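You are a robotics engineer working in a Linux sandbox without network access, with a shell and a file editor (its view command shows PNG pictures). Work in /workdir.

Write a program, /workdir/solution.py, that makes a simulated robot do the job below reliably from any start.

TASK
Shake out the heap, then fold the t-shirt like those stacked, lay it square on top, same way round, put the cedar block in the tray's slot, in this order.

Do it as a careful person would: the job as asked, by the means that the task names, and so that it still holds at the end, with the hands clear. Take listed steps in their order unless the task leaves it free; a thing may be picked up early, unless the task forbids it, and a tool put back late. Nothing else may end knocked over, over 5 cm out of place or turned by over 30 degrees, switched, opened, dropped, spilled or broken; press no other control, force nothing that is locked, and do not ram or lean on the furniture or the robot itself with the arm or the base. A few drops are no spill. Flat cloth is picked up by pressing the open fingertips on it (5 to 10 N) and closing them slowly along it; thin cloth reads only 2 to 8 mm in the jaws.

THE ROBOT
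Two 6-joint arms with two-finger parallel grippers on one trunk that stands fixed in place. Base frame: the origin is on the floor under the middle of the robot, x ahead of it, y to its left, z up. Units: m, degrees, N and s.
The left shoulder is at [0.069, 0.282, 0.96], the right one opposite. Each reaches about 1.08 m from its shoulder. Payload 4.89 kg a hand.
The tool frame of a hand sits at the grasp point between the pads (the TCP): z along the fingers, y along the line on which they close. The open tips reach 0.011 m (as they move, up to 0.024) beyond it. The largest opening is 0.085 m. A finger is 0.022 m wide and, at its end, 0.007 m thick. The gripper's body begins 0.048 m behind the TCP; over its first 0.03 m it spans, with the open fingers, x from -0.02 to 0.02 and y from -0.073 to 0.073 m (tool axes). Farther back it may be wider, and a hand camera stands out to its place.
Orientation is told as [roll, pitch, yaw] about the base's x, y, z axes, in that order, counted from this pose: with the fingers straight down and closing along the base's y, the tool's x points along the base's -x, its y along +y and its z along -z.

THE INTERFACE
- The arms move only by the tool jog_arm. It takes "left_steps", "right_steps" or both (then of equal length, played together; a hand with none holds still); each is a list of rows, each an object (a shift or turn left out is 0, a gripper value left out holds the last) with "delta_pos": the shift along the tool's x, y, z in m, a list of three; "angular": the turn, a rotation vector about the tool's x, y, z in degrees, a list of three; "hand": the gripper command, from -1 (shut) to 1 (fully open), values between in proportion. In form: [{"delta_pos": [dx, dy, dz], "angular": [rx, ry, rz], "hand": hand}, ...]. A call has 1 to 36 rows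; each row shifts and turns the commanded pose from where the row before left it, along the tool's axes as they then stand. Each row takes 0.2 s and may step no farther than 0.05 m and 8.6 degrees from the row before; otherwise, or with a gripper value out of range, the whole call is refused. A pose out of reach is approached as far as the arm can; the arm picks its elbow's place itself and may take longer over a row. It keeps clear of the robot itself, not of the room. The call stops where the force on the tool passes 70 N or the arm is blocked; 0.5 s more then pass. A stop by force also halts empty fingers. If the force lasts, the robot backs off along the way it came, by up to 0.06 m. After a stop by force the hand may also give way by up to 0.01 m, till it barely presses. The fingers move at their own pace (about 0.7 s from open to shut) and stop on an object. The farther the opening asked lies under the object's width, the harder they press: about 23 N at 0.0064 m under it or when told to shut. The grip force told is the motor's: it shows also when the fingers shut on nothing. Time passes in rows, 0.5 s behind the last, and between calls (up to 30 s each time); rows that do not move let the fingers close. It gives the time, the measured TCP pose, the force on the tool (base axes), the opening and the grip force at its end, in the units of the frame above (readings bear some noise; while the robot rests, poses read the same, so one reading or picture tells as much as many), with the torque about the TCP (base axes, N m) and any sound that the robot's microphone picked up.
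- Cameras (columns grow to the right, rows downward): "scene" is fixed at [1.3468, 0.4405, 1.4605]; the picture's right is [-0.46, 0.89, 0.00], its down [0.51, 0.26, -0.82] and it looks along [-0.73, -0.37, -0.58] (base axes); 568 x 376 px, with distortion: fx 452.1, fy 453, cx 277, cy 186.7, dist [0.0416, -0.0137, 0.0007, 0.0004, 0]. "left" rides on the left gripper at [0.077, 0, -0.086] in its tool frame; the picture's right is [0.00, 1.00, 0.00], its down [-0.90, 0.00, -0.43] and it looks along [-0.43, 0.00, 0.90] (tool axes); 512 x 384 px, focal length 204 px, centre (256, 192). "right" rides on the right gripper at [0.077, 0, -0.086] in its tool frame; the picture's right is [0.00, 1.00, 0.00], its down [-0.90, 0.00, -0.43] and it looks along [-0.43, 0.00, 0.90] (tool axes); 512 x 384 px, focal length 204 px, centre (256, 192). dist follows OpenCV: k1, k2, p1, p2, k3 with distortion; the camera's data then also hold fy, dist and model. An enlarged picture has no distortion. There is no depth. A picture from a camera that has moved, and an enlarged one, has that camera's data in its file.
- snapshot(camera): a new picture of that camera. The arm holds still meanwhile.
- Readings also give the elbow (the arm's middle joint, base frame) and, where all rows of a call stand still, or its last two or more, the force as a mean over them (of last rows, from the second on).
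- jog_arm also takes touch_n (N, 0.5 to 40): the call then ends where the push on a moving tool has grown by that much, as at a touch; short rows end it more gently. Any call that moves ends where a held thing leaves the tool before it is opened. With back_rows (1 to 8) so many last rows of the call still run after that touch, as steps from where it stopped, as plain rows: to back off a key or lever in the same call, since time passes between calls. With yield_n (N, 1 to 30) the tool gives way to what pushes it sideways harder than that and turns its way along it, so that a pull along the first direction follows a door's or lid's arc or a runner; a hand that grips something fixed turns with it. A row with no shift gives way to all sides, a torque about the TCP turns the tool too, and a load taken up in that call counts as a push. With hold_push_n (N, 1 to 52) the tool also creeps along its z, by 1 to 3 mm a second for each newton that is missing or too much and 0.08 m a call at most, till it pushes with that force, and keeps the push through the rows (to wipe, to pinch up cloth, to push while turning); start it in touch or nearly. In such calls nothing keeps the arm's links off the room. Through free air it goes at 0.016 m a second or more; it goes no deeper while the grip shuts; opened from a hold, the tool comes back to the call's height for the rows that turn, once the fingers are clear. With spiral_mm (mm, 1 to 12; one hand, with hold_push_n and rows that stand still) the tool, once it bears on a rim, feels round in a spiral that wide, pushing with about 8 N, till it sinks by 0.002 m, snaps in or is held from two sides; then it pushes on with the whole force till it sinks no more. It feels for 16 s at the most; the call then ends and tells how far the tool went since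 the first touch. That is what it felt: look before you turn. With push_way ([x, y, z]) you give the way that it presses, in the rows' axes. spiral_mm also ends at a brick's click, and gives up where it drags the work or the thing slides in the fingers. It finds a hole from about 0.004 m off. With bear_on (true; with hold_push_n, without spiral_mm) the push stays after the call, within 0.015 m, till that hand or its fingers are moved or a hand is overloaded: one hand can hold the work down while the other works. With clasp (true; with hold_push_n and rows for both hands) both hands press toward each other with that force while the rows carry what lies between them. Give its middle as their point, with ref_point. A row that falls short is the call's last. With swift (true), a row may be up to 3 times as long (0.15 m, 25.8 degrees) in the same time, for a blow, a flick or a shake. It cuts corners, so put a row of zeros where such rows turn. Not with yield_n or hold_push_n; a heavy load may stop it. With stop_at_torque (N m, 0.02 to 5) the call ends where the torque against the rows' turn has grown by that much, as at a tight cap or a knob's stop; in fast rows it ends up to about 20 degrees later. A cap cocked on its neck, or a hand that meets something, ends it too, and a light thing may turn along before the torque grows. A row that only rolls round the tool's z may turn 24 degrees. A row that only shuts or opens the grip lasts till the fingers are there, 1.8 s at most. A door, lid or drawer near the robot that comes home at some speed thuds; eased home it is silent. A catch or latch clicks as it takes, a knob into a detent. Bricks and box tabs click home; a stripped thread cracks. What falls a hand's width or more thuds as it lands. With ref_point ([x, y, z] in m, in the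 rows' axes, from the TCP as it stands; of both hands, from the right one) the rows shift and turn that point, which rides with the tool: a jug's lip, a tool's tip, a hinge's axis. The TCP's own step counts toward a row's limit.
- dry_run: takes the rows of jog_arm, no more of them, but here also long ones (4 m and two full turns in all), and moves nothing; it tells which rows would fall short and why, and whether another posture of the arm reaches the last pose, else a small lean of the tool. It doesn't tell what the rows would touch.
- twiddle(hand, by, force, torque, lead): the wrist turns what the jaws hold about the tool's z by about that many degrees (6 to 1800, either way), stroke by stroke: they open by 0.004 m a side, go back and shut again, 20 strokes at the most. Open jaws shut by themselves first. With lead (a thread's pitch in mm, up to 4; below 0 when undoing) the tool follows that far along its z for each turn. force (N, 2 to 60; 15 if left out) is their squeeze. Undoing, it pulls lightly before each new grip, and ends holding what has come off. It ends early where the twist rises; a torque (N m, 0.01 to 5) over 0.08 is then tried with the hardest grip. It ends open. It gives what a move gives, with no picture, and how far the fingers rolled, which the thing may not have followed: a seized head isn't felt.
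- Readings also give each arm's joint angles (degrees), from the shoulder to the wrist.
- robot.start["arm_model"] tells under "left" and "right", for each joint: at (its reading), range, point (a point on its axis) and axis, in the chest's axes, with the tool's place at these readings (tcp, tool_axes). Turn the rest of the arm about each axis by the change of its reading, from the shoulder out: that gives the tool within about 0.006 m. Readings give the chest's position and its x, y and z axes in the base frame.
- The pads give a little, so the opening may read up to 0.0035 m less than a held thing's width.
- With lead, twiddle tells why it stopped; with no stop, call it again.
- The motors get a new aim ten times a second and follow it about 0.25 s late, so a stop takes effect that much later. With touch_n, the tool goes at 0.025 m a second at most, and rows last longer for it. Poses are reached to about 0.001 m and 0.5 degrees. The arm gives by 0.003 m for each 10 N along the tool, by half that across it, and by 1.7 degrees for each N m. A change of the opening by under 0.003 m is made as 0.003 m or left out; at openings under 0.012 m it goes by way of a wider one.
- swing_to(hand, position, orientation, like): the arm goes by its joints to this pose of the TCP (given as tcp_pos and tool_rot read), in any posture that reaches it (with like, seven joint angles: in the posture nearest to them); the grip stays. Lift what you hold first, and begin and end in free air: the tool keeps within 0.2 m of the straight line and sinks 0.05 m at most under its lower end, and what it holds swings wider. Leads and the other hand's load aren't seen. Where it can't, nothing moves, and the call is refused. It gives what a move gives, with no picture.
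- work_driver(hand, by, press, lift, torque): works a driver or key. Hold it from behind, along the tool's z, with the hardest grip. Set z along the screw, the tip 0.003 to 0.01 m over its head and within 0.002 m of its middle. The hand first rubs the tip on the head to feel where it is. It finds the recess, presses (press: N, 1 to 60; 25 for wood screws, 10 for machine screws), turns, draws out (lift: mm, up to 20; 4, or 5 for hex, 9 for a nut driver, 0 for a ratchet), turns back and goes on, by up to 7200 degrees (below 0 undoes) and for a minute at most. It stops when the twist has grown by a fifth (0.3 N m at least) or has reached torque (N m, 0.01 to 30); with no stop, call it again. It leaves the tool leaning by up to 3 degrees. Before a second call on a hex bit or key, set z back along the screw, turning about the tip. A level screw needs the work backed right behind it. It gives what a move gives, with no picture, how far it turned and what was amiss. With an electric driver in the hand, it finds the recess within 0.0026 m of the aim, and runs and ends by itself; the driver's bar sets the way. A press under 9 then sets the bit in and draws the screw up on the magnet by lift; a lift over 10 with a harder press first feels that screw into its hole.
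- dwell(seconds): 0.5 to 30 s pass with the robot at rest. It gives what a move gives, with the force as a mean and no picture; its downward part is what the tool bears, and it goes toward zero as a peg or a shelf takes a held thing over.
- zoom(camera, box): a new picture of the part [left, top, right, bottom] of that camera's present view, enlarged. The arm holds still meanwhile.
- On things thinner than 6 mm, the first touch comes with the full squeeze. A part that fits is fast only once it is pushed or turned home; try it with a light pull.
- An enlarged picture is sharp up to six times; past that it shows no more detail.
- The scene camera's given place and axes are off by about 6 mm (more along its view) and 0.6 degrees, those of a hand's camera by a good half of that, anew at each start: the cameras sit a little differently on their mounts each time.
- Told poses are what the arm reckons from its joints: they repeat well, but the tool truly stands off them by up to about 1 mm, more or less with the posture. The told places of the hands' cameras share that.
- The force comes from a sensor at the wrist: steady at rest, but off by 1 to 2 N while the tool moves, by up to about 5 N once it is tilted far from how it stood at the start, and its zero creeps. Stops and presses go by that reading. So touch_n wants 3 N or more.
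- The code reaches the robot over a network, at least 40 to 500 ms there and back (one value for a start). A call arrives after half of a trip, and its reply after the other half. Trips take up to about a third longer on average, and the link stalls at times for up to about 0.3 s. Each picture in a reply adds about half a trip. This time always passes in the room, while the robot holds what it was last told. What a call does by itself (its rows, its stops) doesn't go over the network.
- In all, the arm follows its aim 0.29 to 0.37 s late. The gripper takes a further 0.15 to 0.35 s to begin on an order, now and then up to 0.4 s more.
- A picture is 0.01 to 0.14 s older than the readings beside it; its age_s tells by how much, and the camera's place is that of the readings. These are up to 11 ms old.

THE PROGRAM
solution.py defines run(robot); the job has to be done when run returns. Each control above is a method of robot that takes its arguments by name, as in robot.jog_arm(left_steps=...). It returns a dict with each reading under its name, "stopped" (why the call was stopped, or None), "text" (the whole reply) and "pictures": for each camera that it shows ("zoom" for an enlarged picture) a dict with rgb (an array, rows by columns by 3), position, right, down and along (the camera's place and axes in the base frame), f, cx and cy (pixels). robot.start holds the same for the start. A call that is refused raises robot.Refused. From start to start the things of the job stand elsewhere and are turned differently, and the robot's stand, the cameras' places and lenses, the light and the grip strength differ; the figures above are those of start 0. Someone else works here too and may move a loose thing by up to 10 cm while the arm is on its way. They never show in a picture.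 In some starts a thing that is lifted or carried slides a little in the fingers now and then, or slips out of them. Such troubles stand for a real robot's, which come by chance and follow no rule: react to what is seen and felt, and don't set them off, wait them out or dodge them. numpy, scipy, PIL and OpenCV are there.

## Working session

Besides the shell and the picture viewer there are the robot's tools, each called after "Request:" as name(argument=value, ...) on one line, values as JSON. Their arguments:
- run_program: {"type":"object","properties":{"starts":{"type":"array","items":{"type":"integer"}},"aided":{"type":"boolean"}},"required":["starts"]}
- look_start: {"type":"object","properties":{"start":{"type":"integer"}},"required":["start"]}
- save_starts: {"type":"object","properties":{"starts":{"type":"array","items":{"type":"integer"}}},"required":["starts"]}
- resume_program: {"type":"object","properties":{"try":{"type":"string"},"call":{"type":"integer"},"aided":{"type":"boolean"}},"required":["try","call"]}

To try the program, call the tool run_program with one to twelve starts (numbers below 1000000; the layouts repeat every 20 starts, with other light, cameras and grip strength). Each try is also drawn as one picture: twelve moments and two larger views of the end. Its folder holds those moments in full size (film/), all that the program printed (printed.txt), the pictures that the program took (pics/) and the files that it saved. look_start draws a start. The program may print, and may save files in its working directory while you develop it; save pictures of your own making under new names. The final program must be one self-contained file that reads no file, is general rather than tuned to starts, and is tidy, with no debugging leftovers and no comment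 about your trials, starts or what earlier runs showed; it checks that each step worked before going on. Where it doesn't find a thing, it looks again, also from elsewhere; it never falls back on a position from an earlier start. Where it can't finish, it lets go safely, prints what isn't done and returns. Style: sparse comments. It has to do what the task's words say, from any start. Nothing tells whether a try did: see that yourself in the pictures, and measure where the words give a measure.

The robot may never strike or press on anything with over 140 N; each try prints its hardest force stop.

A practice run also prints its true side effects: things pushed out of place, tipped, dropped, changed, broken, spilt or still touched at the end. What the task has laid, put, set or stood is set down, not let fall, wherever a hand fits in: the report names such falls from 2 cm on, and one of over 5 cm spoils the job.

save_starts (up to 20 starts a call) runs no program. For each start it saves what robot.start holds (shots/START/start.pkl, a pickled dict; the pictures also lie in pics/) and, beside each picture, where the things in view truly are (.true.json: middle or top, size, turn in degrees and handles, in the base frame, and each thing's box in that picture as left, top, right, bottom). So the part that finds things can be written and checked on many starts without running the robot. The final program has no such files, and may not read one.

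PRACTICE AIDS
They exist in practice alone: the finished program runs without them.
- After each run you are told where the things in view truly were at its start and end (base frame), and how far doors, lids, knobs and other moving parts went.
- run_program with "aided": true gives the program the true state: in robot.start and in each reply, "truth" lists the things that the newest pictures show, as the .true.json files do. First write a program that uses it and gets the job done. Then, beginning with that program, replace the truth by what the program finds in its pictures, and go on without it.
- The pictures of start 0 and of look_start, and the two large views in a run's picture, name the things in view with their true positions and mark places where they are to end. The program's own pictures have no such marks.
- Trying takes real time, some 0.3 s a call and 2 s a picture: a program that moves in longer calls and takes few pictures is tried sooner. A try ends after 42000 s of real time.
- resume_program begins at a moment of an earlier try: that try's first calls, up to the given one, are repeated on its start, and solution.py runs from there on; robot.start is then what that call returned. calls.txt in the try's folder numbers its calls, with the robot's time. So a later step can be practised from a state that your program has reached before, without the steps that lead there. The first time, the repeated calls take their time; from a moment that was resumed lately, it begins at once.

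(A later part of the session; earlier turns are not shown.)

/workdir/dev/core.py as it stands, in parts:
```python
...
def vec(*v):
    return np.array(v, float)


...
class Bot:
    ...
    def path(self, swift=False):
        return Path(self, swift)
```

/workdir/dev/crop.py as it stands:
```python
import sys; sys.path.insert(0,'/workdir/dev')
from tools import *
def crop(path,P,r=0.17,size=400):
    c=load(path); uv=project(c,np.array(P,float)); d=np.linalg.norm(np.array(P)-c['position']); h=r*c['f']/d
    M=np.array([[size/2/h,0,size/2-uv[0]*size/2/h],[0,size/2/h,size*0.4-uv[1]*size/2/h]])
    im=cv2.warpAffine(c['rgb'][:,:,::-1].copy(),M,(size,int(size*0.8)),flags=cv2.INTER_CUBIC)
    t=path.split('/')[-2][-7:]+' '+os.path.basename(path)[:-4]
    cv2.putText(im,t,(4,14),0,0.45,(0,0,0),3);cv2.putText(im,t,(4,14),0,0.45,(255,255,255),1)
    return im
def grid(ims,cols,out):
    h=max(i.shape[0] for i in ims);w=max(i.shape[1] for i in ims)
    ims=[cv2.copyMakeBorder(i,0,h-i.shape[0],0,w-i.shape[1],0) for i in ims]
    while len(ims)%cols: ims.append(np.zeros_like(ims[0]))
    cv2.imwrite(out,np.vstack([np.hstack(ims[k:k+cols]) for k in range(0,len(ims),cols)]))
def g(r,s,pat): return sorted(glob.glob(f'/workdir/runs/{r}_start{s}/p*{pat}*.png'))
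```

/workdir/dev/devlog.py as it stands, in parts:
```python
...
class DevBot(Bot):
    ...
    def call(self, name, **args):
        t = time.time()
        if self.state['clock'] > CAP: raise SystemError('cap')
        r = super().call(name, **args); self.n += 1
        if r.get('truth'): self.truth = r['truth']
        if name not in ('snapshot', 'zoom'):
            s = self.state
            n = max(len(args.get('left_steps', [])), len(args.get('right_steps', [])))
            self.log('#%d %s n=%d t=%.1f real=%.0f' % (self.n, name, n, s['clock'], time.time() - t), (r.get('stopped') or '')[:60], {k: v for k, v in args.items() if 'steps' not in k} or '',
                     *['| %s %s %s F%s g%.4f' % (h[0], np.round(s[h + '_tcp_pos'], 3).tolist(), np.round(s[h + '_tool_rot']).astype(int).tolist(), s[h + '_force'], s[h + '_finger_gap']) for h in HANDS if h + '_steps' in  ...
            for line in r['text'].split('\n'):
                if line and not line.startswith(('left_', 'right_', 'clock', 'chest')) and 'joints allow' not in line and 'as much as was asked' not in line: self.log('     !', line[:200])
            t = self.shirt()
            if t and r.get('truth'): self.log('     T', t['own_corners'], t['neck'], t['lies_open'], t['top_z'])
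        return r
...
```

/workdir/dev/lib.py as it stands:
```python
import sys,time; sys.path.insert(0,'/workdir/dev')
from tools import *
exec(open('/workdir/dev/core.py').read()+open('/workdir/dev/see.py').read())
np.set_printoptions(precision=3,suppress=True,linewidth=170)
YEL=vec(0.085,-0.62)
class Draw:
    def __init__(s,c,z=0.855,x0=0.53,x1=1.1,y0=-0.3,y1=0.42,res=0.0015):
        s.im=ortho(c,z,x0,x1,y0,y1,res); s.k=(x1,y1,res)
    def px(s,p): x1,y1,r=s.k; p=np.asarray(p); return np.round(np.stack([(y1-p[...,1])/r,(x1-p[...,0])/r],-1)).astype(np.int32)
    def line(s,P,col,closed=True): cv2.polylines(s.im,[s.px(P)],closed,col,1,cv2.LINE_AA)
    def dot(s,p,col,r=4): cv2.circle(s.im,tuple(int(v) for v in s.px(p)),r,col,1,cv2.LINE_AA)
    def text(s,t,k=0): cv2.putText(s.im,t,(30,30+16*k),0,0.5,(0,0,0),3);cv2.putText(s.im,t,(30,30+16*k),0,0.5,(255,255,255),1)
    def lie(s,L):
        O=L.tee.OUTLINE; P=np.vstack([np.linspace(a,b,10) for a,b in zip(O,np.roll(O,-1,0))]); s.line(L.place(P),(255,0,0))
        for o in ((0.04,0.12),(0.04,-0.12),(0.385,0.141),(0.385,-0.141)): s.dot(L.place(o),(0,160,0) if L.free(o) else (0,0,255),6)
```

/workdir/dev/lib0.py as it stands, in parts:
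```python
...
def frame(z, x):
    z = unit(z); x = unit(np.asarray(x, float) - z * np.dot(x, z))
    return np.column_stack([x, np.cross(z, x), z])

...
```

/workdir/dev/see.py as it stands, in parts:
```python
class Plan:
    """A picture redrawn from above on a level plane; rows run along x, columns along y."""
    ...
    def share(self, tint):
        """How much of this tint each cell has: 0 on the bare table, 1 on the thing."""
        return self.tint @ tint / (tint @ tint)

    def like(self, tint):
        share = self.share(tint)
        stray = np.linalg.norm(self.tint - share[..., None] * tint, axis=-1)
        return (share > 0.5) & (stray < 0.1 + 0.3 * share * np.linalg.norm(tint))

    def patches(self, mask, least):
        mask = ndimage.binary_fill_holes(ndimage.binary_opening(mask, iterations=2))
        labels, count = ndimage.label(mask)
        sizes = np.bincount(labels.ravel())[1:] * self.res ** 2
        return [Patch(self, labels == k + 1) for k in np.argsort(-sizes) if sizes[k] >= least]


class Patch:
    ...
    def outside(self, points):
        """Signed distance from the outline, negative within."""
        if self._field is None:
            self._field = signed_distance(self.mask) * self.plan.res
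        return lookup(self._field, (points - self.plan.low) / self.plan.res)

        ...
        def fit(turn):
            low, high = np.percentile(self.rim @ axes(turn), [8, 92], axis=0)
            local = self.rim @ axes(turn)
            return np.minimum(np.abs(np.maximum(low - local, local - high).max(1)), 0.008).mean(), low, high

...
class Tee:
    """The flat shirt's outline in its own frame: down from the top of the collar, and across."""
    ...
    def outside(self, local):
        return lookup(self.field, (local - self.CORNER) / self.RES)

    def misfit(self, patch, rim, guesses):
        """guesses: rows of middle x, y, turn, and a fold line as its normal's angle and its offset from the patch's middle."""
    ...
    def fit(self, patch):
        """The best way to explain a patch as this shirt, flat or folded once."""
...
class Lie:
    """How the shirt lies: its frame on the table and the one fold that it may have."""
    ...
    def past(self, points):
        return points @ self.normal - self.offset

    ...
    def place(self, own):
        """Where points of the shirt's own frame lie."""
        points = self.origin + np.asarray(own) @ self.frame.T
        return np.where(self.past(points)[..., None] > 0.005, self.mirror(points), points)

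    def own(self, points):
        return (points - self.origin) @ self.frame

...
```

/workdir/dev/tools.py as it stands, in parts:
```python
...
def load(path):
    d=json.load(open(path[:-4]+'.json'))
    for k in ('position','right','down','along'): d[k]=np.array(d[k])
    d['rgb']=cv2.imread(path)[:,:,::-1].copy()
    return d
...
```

View /workdir/dev/a.png

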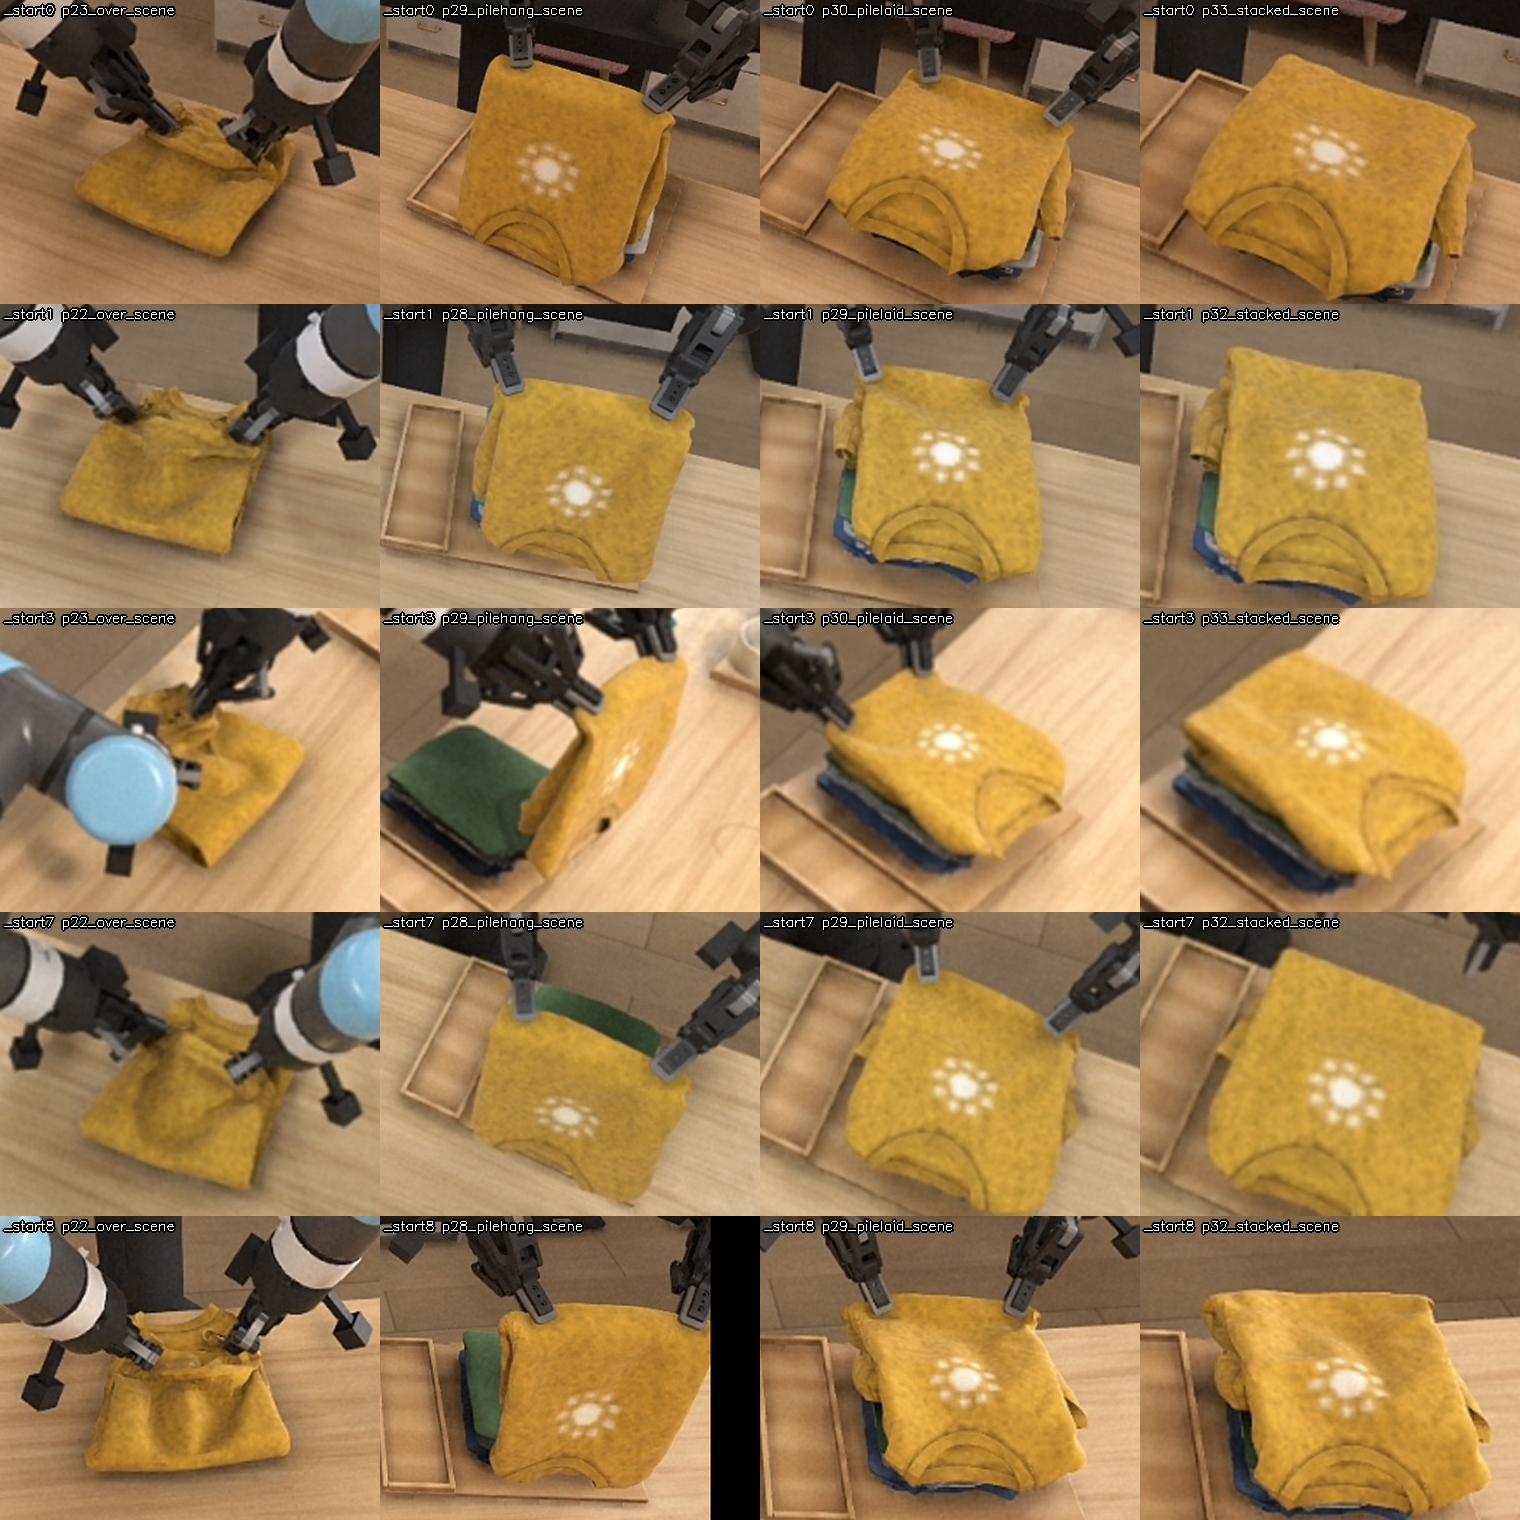

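```bash
cd /workdir/dev; python3 - <<'E'
from lib import *
from crop import *
tee=Tee(); ims=[]
for s in (0,1,2,3,7,8):
    fs=g('009',s,'state_zleft')
    for f in fs[1:4]:
        c=load(f); P=Plan(c,0.856); p=P.patches(P.like(YEL),0.003)[0]; L=tee.fit(p)
        d=Draw(c,x0=0.55,x1=1.05,y0=-0.25,y1=0.35,res=0.0019); d.lie(L); d.text('%d %.1f'%(s,L.misfit*1000))
        T=c['truth']
        for q in T['own_corners']+[T['neck']]: d.dot(np.array(q[:2]),(255,255,255),3)
        ims.append(d.im)
    print(s,[ (k,v) for k,v in load(g('009',s,'stacked_scene')[0])['truth'].items() if k in('corners','top_z','centre')] if s!=2 else '')
grid(ims,6,'a.png')
E
```

```text
0 [('centre', [0.732, 0.371, 0.931]), ('corners', [[0.638, 0.294, 0.942], [0.83, 0.271, 0.91], [0.837, 0.449, 0.922], [0.648, 0.463, 0.94]]), ('top_z', 0.952)]
1 [('centre', [0.729, 0.357, 0.933]), ('corners', [[0.635, 0.426, 0.937], [0.655, 0.263, 0.95], [0.846, 0.292, 0.926], [0.832, 0.45, 0.909]]), ('top_z', 0.957)]
2 
3 [('centre', [0.719, 0.377, 0.933]), ('corners', [[0.623, 0.313, 0.942], [0.818, 0.278, 0.926], [0.819, 0.454, 0.922], [0.644, 0.476, 0.932]]), ('top_z', 0.953)]
7 [('centre', [0.738, 0.366, 0.932]), ('corners', [[0.656, 0.454, 0.938], [0.646, 0.284, 0.949], [0.849, 0.284, 0.908], [0.838, 0.451, 0.909]]), ('top_z', 0.956)]
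8 [('centre', [0.734, 0.365, 0.933]), ('corners', [[0.638, 0.275, 0.939], [0.832, 0.272, 0.921], [0.844, 0.444, 0.922], [0.659, 0.462, 0.94]]), ('top_z', 0.957)]
```

View /workdir/dev/a.png

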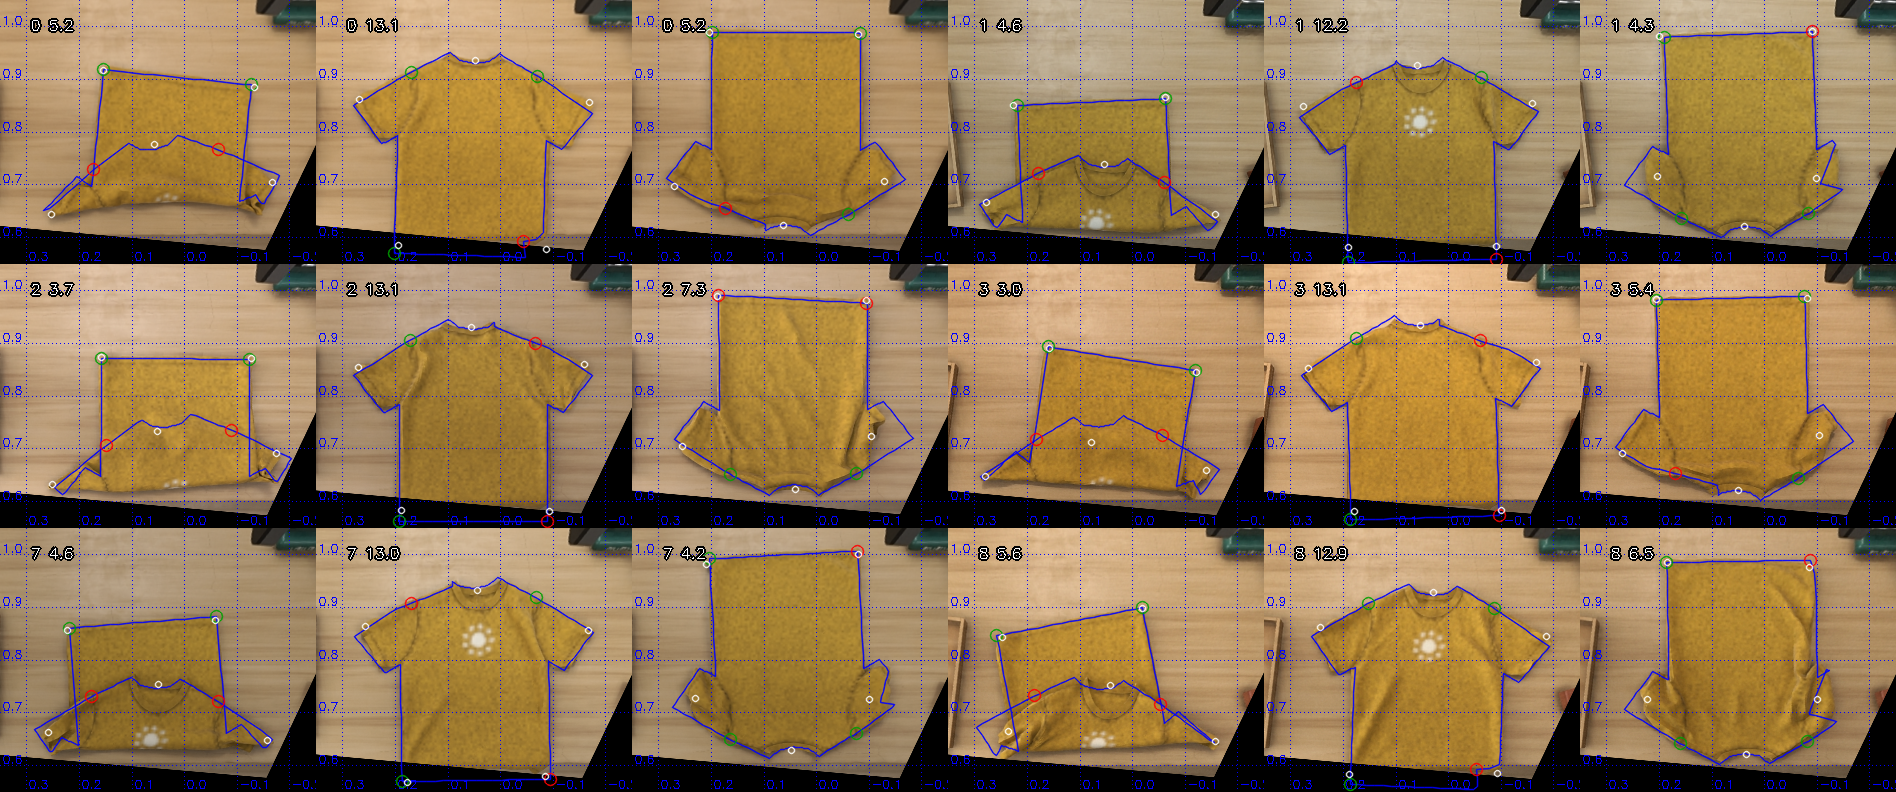

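```bash
cd /workdir/dev; python3 - <<'E'
from lib import *
from crop import *
ims=[]
for tag,z in (('fold1',0.862),('fold2',0.866),('fold3',0.872)):
  for s in (0,1,3,7,8):
        c=load(g('009',s,tag+'_zleft')[0])
        d=Draw(c,z=z,x0=0.58,x1=1.01 if tag!='fold3' else 0.87,y0=-0.1,y1=0.2,res=0.0008); d.text('%d'%s)
        T=c['truth']
        for q in T['own_corners']+[T['neck']]: d.dot(np.array(q[:2]),(255,255,255),3)
        d.text('top %.3f'%T['top_z'],1)
        ims.append(d.im)
cv2.imwrite('a.png',np.vstack([np.hstack(ims[k:k+5]) for k in (0,5,10)]))
E
```

```text
(no output)
```

View /workdir/dev/a.png

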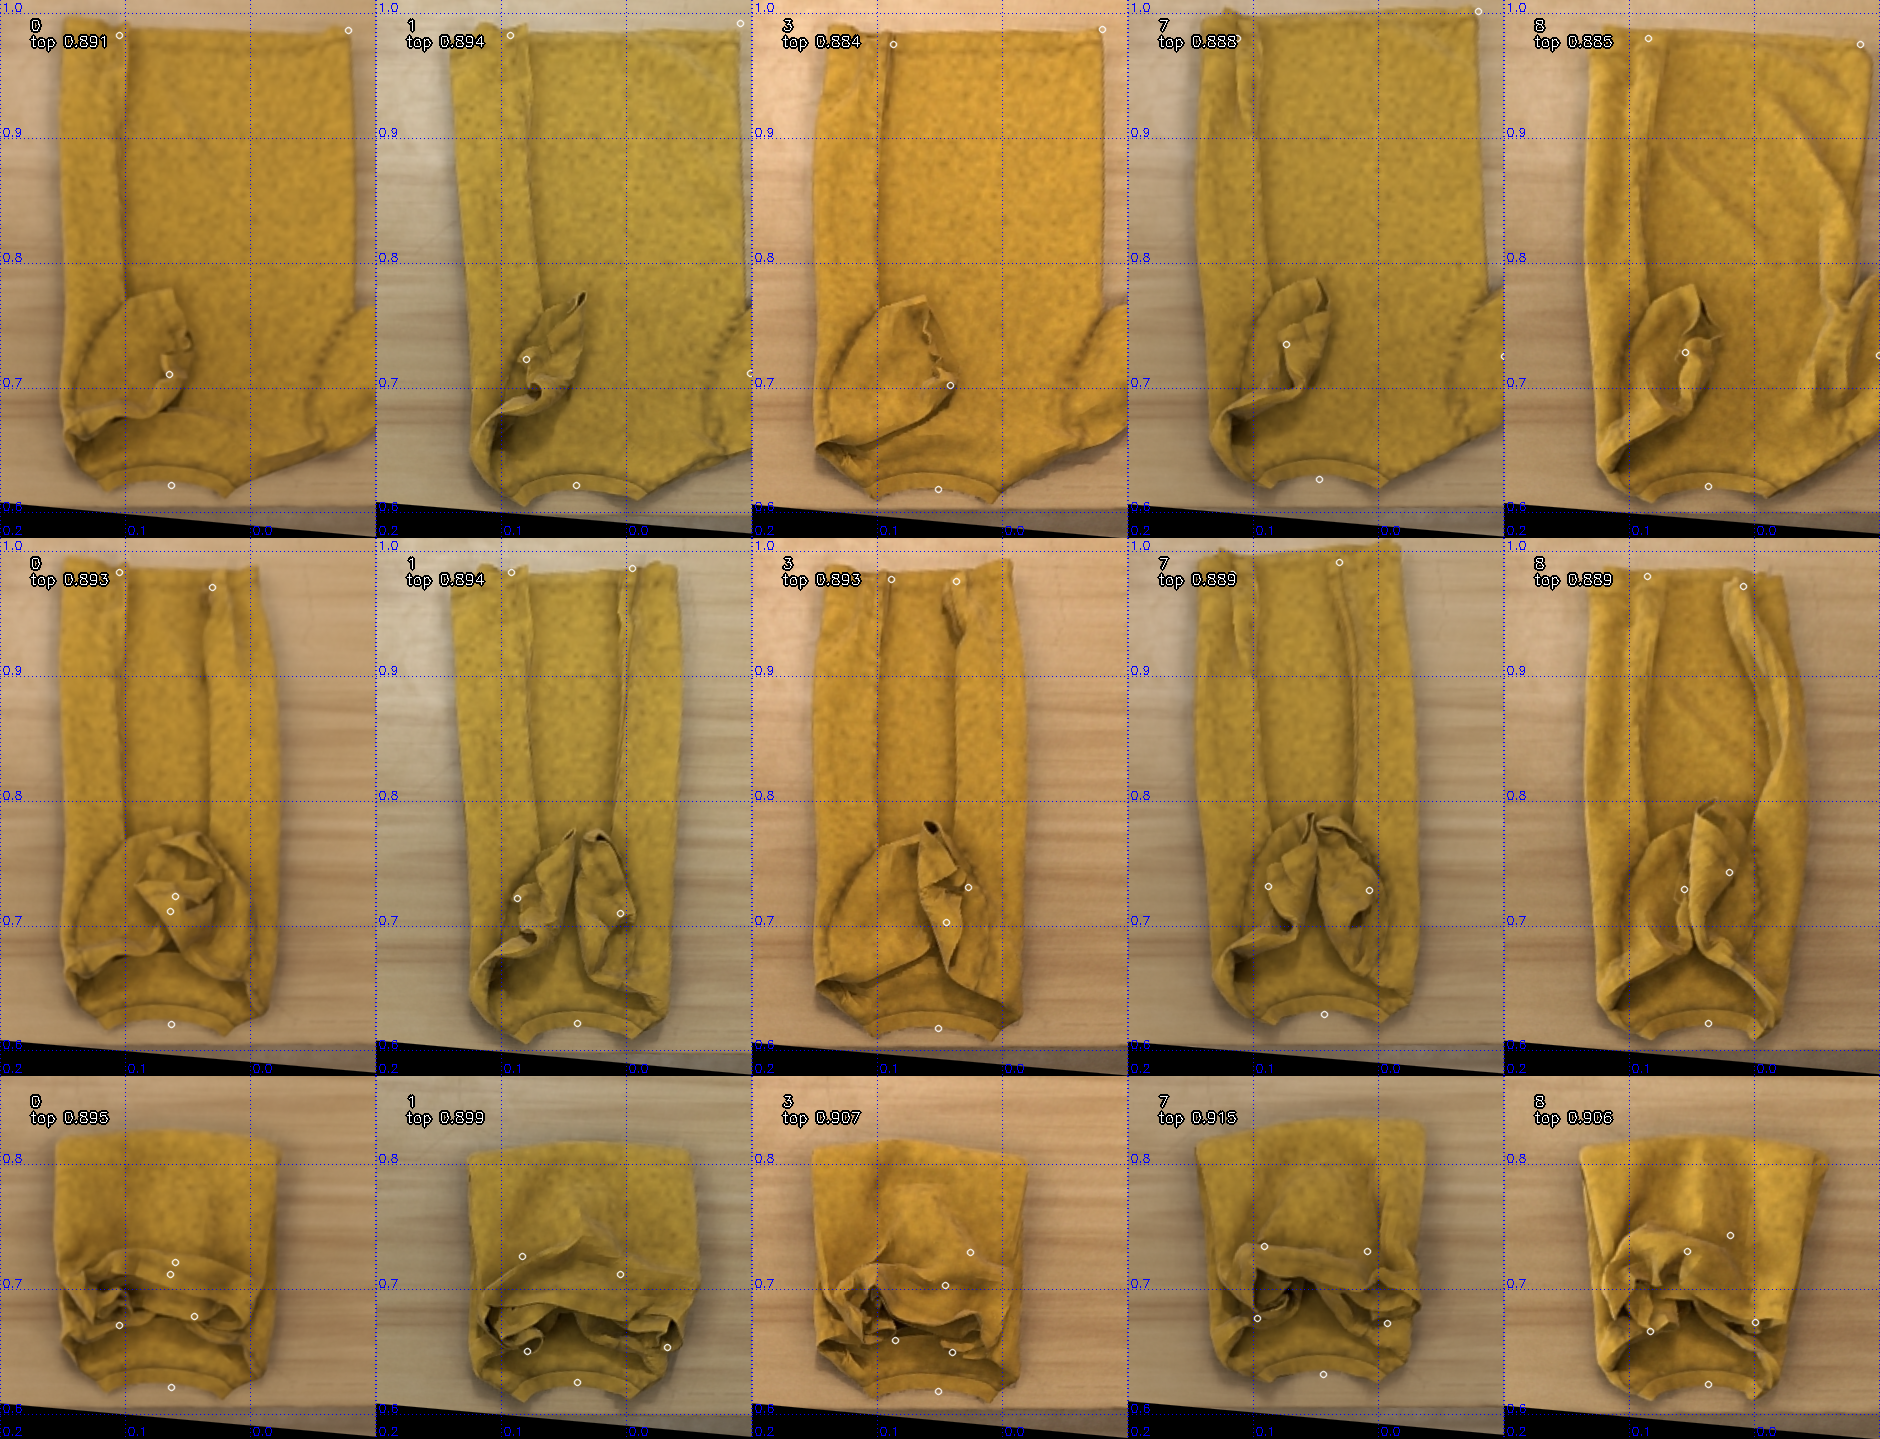

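```bash
cd /workdir/dev; grep -n "stopped\|!\|^#[3-9][0-9].*g0.0[0-9]* *$" ../runs/008_start1/log.txt | grep -v "force on the tool changed" | sed -n 1,40p | cut -c1-150 | grep -n "left the\|!" ; python3 - <<'E'
from lib import *
from crop import *
tee=Tee()
for s in (0,1,2,3,7,8):
    for f in g('009',s,'state_zleft')[1:]:
        n=int(os.path.basename(f)[1:3]); c=load(g('009',s,'%02d_look'%(n-1))[0]); P=Plan(c,0.856); p=P.patches(P.like(YEL),0.003)[0]; L=tee.fit(p)
        # flat-only refinement from this solution
        best=np.r_[L.origin+L.frame@tee.MIDDLE,math.atan2(L.frame[1,0],L.frame[0,0]),0,1]; rng=np.random.default_rng(0); spread=vec(0.012,0.012,0.08,0,0)
        fine=p.rim[np.linspace(0,len(p.rim)-1,120).astype(int)]
        for _ in range(10):
            t=best+spread*rng.standard_normal((80,5)); best=t[np.argsort(tee.misfit(p,fine,t))[:8]].mean(0); spread*=0.72
        F=Lie(tee,p,best,tee.misfit(p,fine,best[None])[0])
        pts=[(0.385,0.141),(0.385,-0.141),(0.04,0.12),(0.04,-0.12),(0.107,0.227),(0.107,-0.227),(0.27,0.141),(0.27,-0.141)]
        printed=(P.share(YEL)<0.45)&ndimage.binary_erosion(p.mask,iterations=3)
        cut=L.past(L.origin+np.array([(u,0) for u in np.arange(0,0.385,0.005)])@L.frame.T)
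        print(s,n,'%.1f flat %.1f'%(L.misfit*1000,F.misfit*1000),np.round(p.outside(F.place(pts))*1000),'print',printed.sum(),'fold at',(cut>0).sum()*0.005, 'print own',F.own(P.xy[printed]).mean(0) if printed.sum()>100 else '', np.ptp(F.own(P.xy[printed]),axis=0) if printed.sum()>100 else '')
E
```

```text
0 9 5.1 flat 19.2 [ -1.   6.  80. 113.  15.  58.  -3.  -1.] print 0 fold at 0.14 print own  
0 12 3.9 flat 14.7 [31. 23.  3.  2.  5.  5. -5. -3.] print 0 fold at 0.03 print own  
0 16 5.4 flat 7.1 [-2.  5. 11.  5.  7. 25. -1. -5.] print 0 fold at 0.0 print own  
1 9 4.6 flat 21.1 [ -1.   6. 113.  91.  57.  35.  -9.  -2.] print 0 fold at 0.15 print own  
1 12 3.8 flat 15.1 [30. 39. -1.  3.  3.  9. -1. -1.] print 639 fold at 0.035 print own [0.12  0.002] [0.058 0.061]
1 15 4.7 flat 6.2 [ 1.  3. -1. -1. 44. 47. -2. -1.] print 0 fold at 0.0 print own  
2 9 3.5 flat 19.5 [  2.   2.  93. 109.  29.  59.  -3.  -5.] print 0 fold at 0.145 print own  
2 12 4.9 flat 16.2 [34. 30.  3.  1. 15.  2. -3. -3.] print 0 fold at 0.03 print own  
2 16 7.5 flat 9.6 [ 2.  5.  7. 11. 11. 71. -1.  1.] print 0 fold at 0.01 print own  
2 19 6.0 flat 9.8 [ 3.  5.  3. 10. 21. 37. -1. -1.] print 0 fold at 0.01 print own  
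2 22 6.9 flat 9.1 [ 2.  5.  5.  7. 12. 45. -1.  3.] print 0 fold at 0.01 print own  
3 9 3.1 flat 19.0 [  1.   3.  89. 111.  10.  66.  -3.  -3.] print 0 fold at 0.145 print own  
3 12 4.7 flat 15.5 [29. 30.  7.  3.  9.  3. -3. -3.] print 0 fold at 0.03 print own  
3 16 5.3 flat 7.4 [ 3.  1. 11.  5.  5. 44. -3. -3.] print 0 fold at 0.01 print own  
7 9 4.7 flat 20.6 [  2.   6. 113.  93.  58.  29.  -9.  -1.] print 0 fold at 0.15 print own  
7 12 4.9 flat 14.2 [24. 12.  3.  6.  1. 14. -1.  3.] print 678 fold at 0.025 print own [0.12  0.007] [0.062 0.06 ]
7 15 4.1 flat 5.0 [ 3. -1. -1. -2. 38. 40. -3.  1.] print 0 fold at 0.0 print own  
8 9 5.6 flat 18.5 [  3.   5. 117.  84.  70.  -5.  -9.  -1.] print 0 fold at 0.145 print own  
8 12 3.5 flat 14.5 [35. 27. -1.  3.  1. 10. -5. -3.] print 663 fold at 0.03 print own [ 0.117 -0.001] [0.06  0.062]
8 15 7.0 flat 9.5 [-2. 15. -1.  3. 39. 57. -1.  7.] print 0 fold at 0.0 print own  
```

```bash
cd /workdir; sed -n '/^#3[0-9] /,$p' runs/008_start1/log.txt | grep -v "pic\|     T" | cut -c1-150 | sed -n 1,22p; grep -v "pic" runs/009_start3/log.txt | sed -n '14,62p' | cut -c1-200
```

```text
#30 jog_arm n=3 t=46.5 real=7  {'swift': True} | l [0.721, 0.121, 1.249] [0, -5, -5] F[0.3, -0.3, -0.1] g0.0852 | r [0.6, -0.25, 1.18] [0, -10, 20] F[
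#32 jog_arm n=2 t=48.6 real=5  {'swift': True} | r [0.721, -0.247, 1.069] [0, 0, 0] F[-0.1, 0.6, 0.0] g0.0852
#34 jog_arm n=5 t=50.5 real=5  {'swift': True} | r [0.699, -0.246, 0.903] [0, 0, 24] F[0.0, 0.2, 0.5] g0.0620
#35 jog_arm n=5 t=52.2 real=4  {'touch_n': 5} | r [0.7, -0.246, 0.878] [0, 0, 24] F[-0.3, -0.1, 0.3] g0.0620
#36 jog_arm n=1 t=54.3 real=7   | r [0.699, -0.246, 0.879] [0, 0, 24] F[-0.8, 0.1, 0.5] g0.0320
#37 jog_arm n=16 t=58.1 real=14   | r [0.655, 0.05, 0.897] [0, 0, 0] F[0.1, 0.3, 0.1] g0.0320
#38 jog_arm n=6 t=59.9 real=7 stopped in row 6 (right hand): the force on the tool changed {'touch_n': 3.5} | r [0.655, 0.051, 0.878] [0, 0, 0] F[-0.4
#39 jog_arm n=4 t=61.8 real=5   | r [0.654, 0.05, 1.019] [0, 0, 0] F[0.2, 0.0, -0.4] g0.0620
#40 jog_arm n=4 t=64.2 real=6  {'swift': True} | l [0.719, 0.118, 1.25] [0, -5, -5] F[0.6, 0.5, -0.5] g0.0852 | r [0.599, -0.25, 1.179] [0, -10, 20] F
#42 jog_arm n=4 t=66.7 real=6  {'swift': True} | l [0.794, 0.393, 1.149] [0, 0, 0] F[-0.2, 0.2, -0.4] g0.0852
#44 jog_arm n=4 t=68.5 real=5  {'swift': True} | l [0.677, 0.051, 1.069] [0, 0, 0] F[-0.1, 0.5, 0.3] g0.0852
#46 jog_arm n=10 t=72.3 real=11  {'swift': True} | l [0.66, 0.05, 0.896] [0, 0, 90] F[-0.2, -0.2, -0.1] g0.0852
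#47 jog_arm n=6 t=74.1 real=7  {'touch_n': 5} | l [0.66, 0.049, 0.871] [0, 0, 90] F[0.0, 0.7, 0.0] g0.0852
#48 jog_arm n=1 t=75.6 real=4   | l [0.66, 0.049, 0.871] [0, 0, 90] F[0.2, 0.6, -0.1] g0.0584
#49 jog_arm n=4 t=77.5 real=5   | l [0.658, 0.049, 1.011] [0, 0, 90] F[0.2, 0.0, -0.8] g0.0852
#50 jog_arm n=6 t=79.5 real=6  {'swift': True} | l [0.719, 0.121, 1.25] [0, -5, -5] F[-0.4, 0.6, -0.1] g0.0852 | r [0.601, -0.25, 1.179] [0, -10, 20] 
#52 jog_arm n=4 t=81.3 real=5  {'swift': True} | l [0.795, 0.394, 1.148] [0, 0, 0] F[-0.3, 1.0, -0.5] g0.0852
#54 jog_arm n=5 t=84.2 real=7  {'swift': True} | l [0.675, -0.007, 1.07] [0, 0, 0] F[-0.1, 0.0, 0.1] g0.0852
#56 jog_arm n=10 t=88.0 real=9  {'swift': True} | l [0.655, -0.009, 0.895] [0, 0, 93] F[0.2, 0.4, 0.4] g0.0852
#57 jog_arm n=5 t=89.6 real=5  {'touch_n': 5} | l [0.655, -0.008, 0.871] [0, 0, 94] F[0.3, 0.2, 0.5] g0.0852
#58 jog_arm n=1 t=90.9 real=5   | l [0.655, -0.008, 0.872] [0, 0, 94] F[0.0, 0.4, 1.4] g0.0700
#59 jog_arm n=20 t=95.6 real=19   | l [0.772, 0.375, 0.894] [0, 0, 96] F[-0.2, 0.9, 0.2] g0.0700
     T [[0.888, 0.097, 0.854], [0.819, 0.099, 0.852], [0.757, 0.137, 0.855], [0.856, -0.025, 0.855]] [0.758, 0.02, 0.859] 0.18 0.964
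#11 jog_arm n=2 t=23.1 real=11   | l [0.76, 0.538, 1.023] [0, 0, 0] F[-0.2, 0.1, -0.4] g0.0199
     T [[0.888, 0.097, 0.854], [0.819, 0.099, 0.852], [0.757, 0.137, 0.855], [0.856, -0.025, 0.855]] [0.758, 0.02, 0.859] 0.18 0.964
#12 jog_arm n=2 t=25.3 real=9  {'swift': True} | l [0.78, 0.487, 1.15] [0, 0, 0] F[-0.1, 0.1, -0.4] g0.0851
     T [[0.888, 0.097, 0.854], [0.819, 0.099, 0.852], [0.757, 0.137, 0.855], [0.856, -0.025, 0.855]] [0.758, 0.02, 0.859] 0.18 0.964
survey 0.85 0.602 [0.08699999749660492, -0.5809999704360962] [-0.40799999237060547, -0.039000000804662704] ([0.76, 0.537], -7.5) 0.919 [0.198, 0.181] ([0.745, 0.388], -8.0)
#14 jog_arm n=4 t=28.0 real=9  {'swift': True} | l [0.719, 0.119, 1.249] [0, -5, -5] F[0.0, 0.4, 0.2] g0.0851 | r [0.6, -0.25, 1.18] [0, -10, 20] F[-0.8, 0.4, 0.1] g0.0851
     T [[0.888, 0.097, 0.854], [0.819, 0.099, 0.852], [0.757, 0.137, 0.855], [0.856, -0.025, 0.855]] [0.758, 0.02, 0.859] 0.18 0.964
STATE misfit 33.399 area 0.022 flat True origin [0.682, -0.227] d [0.28, 0.96] front None sh False hem False
#17 jog_arm n=8 t=33.1 real=115  {'swift': True} | l [0.773, 0.135, 0.882] [0, -15, -53] F[0.6, 0.2, 0.1] g0.0451 | r [0.883, -0.022, 0.882] [0, -25, 98] F[-0.8, -1.2, 0.4] g0.0451
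     T [[0.888, 0.097, 0.854], [0.819, 0.099, 0.852], [0.755, 0.137, 0.851], [0.855, -0.026, 0.851]] [0.758, 0.02, 0.859] 0.19 0.957
#18 jog_arm n=9 t=42.9 real=596   | l [0.772, 0.135, 0.877] [0, -15, -53] F[0.5, -0.1, 3.8] g0.0059 | r [0.882, -0.022, 0.878] [0, -25, 98] F[-1.8, -1.4, 4.3] g0.0035
     T [[0.888, 0.098, 0.854], [0.819, 0.099, 0.852], [0.766, 0.142, 0.851], [0.875, -0.023, 0.85]] [0.762, 0.015, 0.859] 0.18 0.952
#19 jog_arm n=8 t=45.5 real=140  {'swift': True} | l [0.775, 0.158, 1.265] [45, -7, -97] F[1.7, 0.9, -0.5] g0.0032 | r [0.773, -0.02, 1.264] [-45, -7, 97] F[-1.2, -0.9, -0.6] g0.0032
     T [[0.804, 0.082, 1.07], [0.788, 0.177, 1.176], [0.792, 0.17, 1.247], [0.798, -0.037, 1.24]] [0.772, 0.079, 1.071] 0.15 1.261
#20 jog_arm n=30 t=51.9 real=250 stopped in row 27 (right hand): the force on the tool change {'touch_n': 3} | l [0.774, 0.282, 1.266] [45, -7, -97] F[1.8, -0.7, -0.6] g0.0032 | r [0.772, -0.144, 1.26
     T [[0.808, -0.104, 1.041], [0.806, 0.155, 1.015], [0.791, 0.294, 1.248], [0.787, -0.158, 1.226]] [0.772, 0.071, 1.153] 0.17 1.262
#21 jog_arm n=8 t=54.5 real=125  {'swift': True} | l [0.773, 0.277, 1.266] [46, -7, -97] F[1.6, -0.4, -0.6] g0.0032 | r [0.772, -0.139, 1.264] [-46, -7, 97] F[-1.6, 0.5, 0.2] g0.0032
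     T [[0.819, -0.109, 1.037], [0.816, 0.155, 1.007], [0.791, 0.288, 1.248], [0.788, -0.155, 1.226]] [0.769, 0.071, 1.146] 0.19 1.262
#22 jog_arm n=7 t=56.4 real=92 stopped in row 4 (right hand): the force on the tool changed {'touch_n': 3} | l [0.773, 0.286, 1.264] [45, -7, -97] F[2.3, -2.1, -0.4] g0.0032 | r [0.773, -0.148, 1.265]
     T [[0.811, -0.104, 1.044], [0.808, 0.155, 1.019], [0.79, 0.297, 1.247], [0.792, -0.159, 1.227]] [0.774, 0.071, 1.158] 0.17 1.262
#23 jog_arm n=8 t=59.0 real=140  {'swift': True} | l [0.773, 0.281, 1.266] [46, -7, -97] F[1.5, -1.3, -0.3] g0.0032 | r [0.772, -0.143, 1.265] [-46, -7, 97] F[-1.9, 1.0, 0.0] g0.0032
     T [[0.823, -0.108, 1.041], [0.819, 0.157, 1.015], [0.79, 0.293, 1.248], [0.79, -0.157, 1.226]] [0.782, 0.071, 1.149] 0.17 1.262
#25 jog_arm n=13 t=63.3 real=188  {'swift': True} | l [0.64, 0.263, 0.892] [30, -9, -95] F[1.5, -1.1, -0.4] g0.0032 | r [0.641, -0.162, 0.892] [-31, -9, 95] F[-0.7, 1.1, 0.2] g0.0032
     T [[0.863, -0.124, 0.858], [0.875, 0.157, 0.859], [0.653, 0.274, 0.871], [0.668, -0.172, 0.858]] [0.706, 0.055, 0.852] 0.63 0.889
#26 jog_arm n=10 t=67.2 real=77  {'swift': True} | l [0.721, 0.119, 1.248] [0, -5, -5] F[-0.2, 0.3, -0.5] g0.0847 | r [0.601, -0.25, 1.18] [0, -10, 20] F[-0.2, 0.1, -0.6] g0.0847
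     T [[0.845, -0.122, 0.858], [0.89, 0.159, 0.857], [0.647, 0.28, 0.854], [0.659, -0.14, 0.851]] [0.711, 0.079, 0.852] 0.66 0.874
#27 jog_arm n=1 t=68.4 real=6  {'swift': True} | l [0.72, 0.12, 1.25] [0, -5, -5] F[0.1, -0.4, -0.6] g0.0847 | r [0.601, -0.249, 1.179] [0, -10, 20] F[-0.2, -0.1, -0.3] g0.0847
     T [[0.845, -0.122, 0.858], [0.89, 0.159, 0.857], [0.647, 0.28, 0.854], [0.659, -0.14, 0.851]] [0.711, 0.079, 0.852] 0.66 0.874
STATE misfit 2.914 area 0.077 flat False origin [0.491, 0.082] d [0.987, -0.159] front None sh False hem True
#30 jog_arm n=9 t=73.0 real=22  {'swift': True} | l [0.881, 0.144, 0.88] [0, 0, -99] F[0.3, -0.2, -0.2] g0.0339 | r [0.842, -0.096, 0.879] [0, 0, 81] F[0.2, -0.2, 0.3] g0.0336
     T [[0.845, -0.123, 0.857], [0.89, 0.161, 0.854], [0.647, 0.28, 0.854], [0.659, -0.14, 0.851]] [0.711, 0.079, 0.852] 0.66 0.874
#31 jog_arm n=9 t=75.8 real=103   | l [0.865, 0.147, 0.876] [0, 0, -99] F[1.6, -0.2, 4.9] g0.0035 | r [0.826, -0.094, 0.876] [0, 0, 81] F[2.0, -0.9, 4.4] g0.0056
     T [[0.823, -0.114, 0.862], [0.867, 0.155, 0.853], [0.647, 0.28, 0.854], [0.659, -0.14, 0.851]] [0.711, 0.079, 0.852] 0.62 0.875
#32 jog_arm n=8 t=78.4 real=83  {'swift': True} | l [0.774, 0.193, 1.309] [45, -7, -97] F[2.5, 0.8, -0.5] g0.0028 | r [0.773, -0.051, 1.308] [-45, -7, 97] F[-1.5, -1.2, -0.8] g0.0028
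     T [[0.786, -0.069, 1.296], [0.792, 0.197, 1.292], [0.823, 0.249, 0.994], [0.813, -0.096, 0.989]] [0.805, 0.08, 0.93] 0.15 1.306
#33 jog_arm n=4 t=80.5 real=62 stopped in row 4 (left hand): the force on the tool changed  {'touch_n': 3} | l [0.774, 0.21, 1.308] [45, -7, -97] F[1.9, -1.9, -0.3] g0.0028 | r [0.773, -0.068, 1.309] 
     T [[0.786, -0.086, 1.296], [0.791, 0.214, 1.292], [0.834, 0.216, 0.99], [0.812, -0.108, 0.993]] [0.8, 0.078, 0.936] 0.13 1.306
#34 jog_arm n=8 t=83.2 real=71  {'swift': True} | l [0.773, 0.205, 1.308] [45, -7, -97] F[1.9, 0.0, 0.1] g0.0028 | r [0.773, -0.064, 1.308] [-45, -7, 97] F[-1.9, 0.2, 0.3] g0.0028
     T [[0.786, -0.082, 1.296], [0.79, 0.21, 1.291], [0.808, 0.213, 0.98], [0.8, -0.093, 0.984]] [0.795, 0.076, 0.931] 0.13 1.306
#36 jog_arm n=16 t=88.1 real=118  {'swift': True} | l [0.571, 0.184, 0.893] [30, -9, -95] F[2.2, -0.2, -0.7] g0.0028 | r [0.57, -0.083, 0.892] [-31, -9, 95] F[-1.1, 0.5, 0.1] g0.0028
     T [[0.58, -0.101, 0.875], [0.584, 0.189, 0.872], [0.857, 0.267, 0.856], [0.864, -0.166, 0.857]] [0.935, 0.053, 0.853] 0.96 0.888
#37 jog_arm n=10 t=91.9 real=67  {'swift': True} | l [0.721, 0.118, 1.249] [0, -5, -5] F[0.0, 0.3, -0.4] g0.0847 | r [0.601, -0.251, 1.18] [0, -10, 20] F[-0.4, -0.3, -0.9] g0.0851
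     T [[0.582, -0.101, 0.816], [0.58, 0.179, 0.818], [0.852, 0.267, 0.856], [0.864, -0.166, 0.857]] [0.935, 0.053, 0.853] 0.93 0.866
#38 jog_arm n=1 t=93.2 real=5  {'swift': True} | l [0.72, 0.121, 1.251] [0, -5, -5] F[0.1, 0.0, -0.2] g0.0847 | r [0.6, -0.25, 1.18] [0, -10, 20] F[-0.1, -0.4, 0.2] g0.0851
     T [[0.582, -0.101, 0.816], [0.58, 0.179, 0.818], [0.852, 0.267, 0.856], [0.864, -0.166, 0.857]] [0.935, 0.053, 0.853] 0.93 0.866
STATE misfit 4.556 area 0.107 flat False origin [0.948, 0.053] d [-1.0, -0.017] front False sh True hem False
#41 jog_arm n=8 t=97.7 real=17  {'swift': True} | l [0.901, 0.162, 0.878] [0, 0, -89] F[-0.3, 0.6, 0.2] g0.0343 | r [0.899, -0.066, 0.883] [0, -20, 91] F[-0.7, -1.2, 0.2] g0.0336
     T [[0.582, -0.101, 0.816], [0.58, 0.179, 0.818], [0.853, 0.267, 0.856], [0.864, -0.166, 0.857]] [0.935, 0.053, 0.853] 0.93 0.866
```

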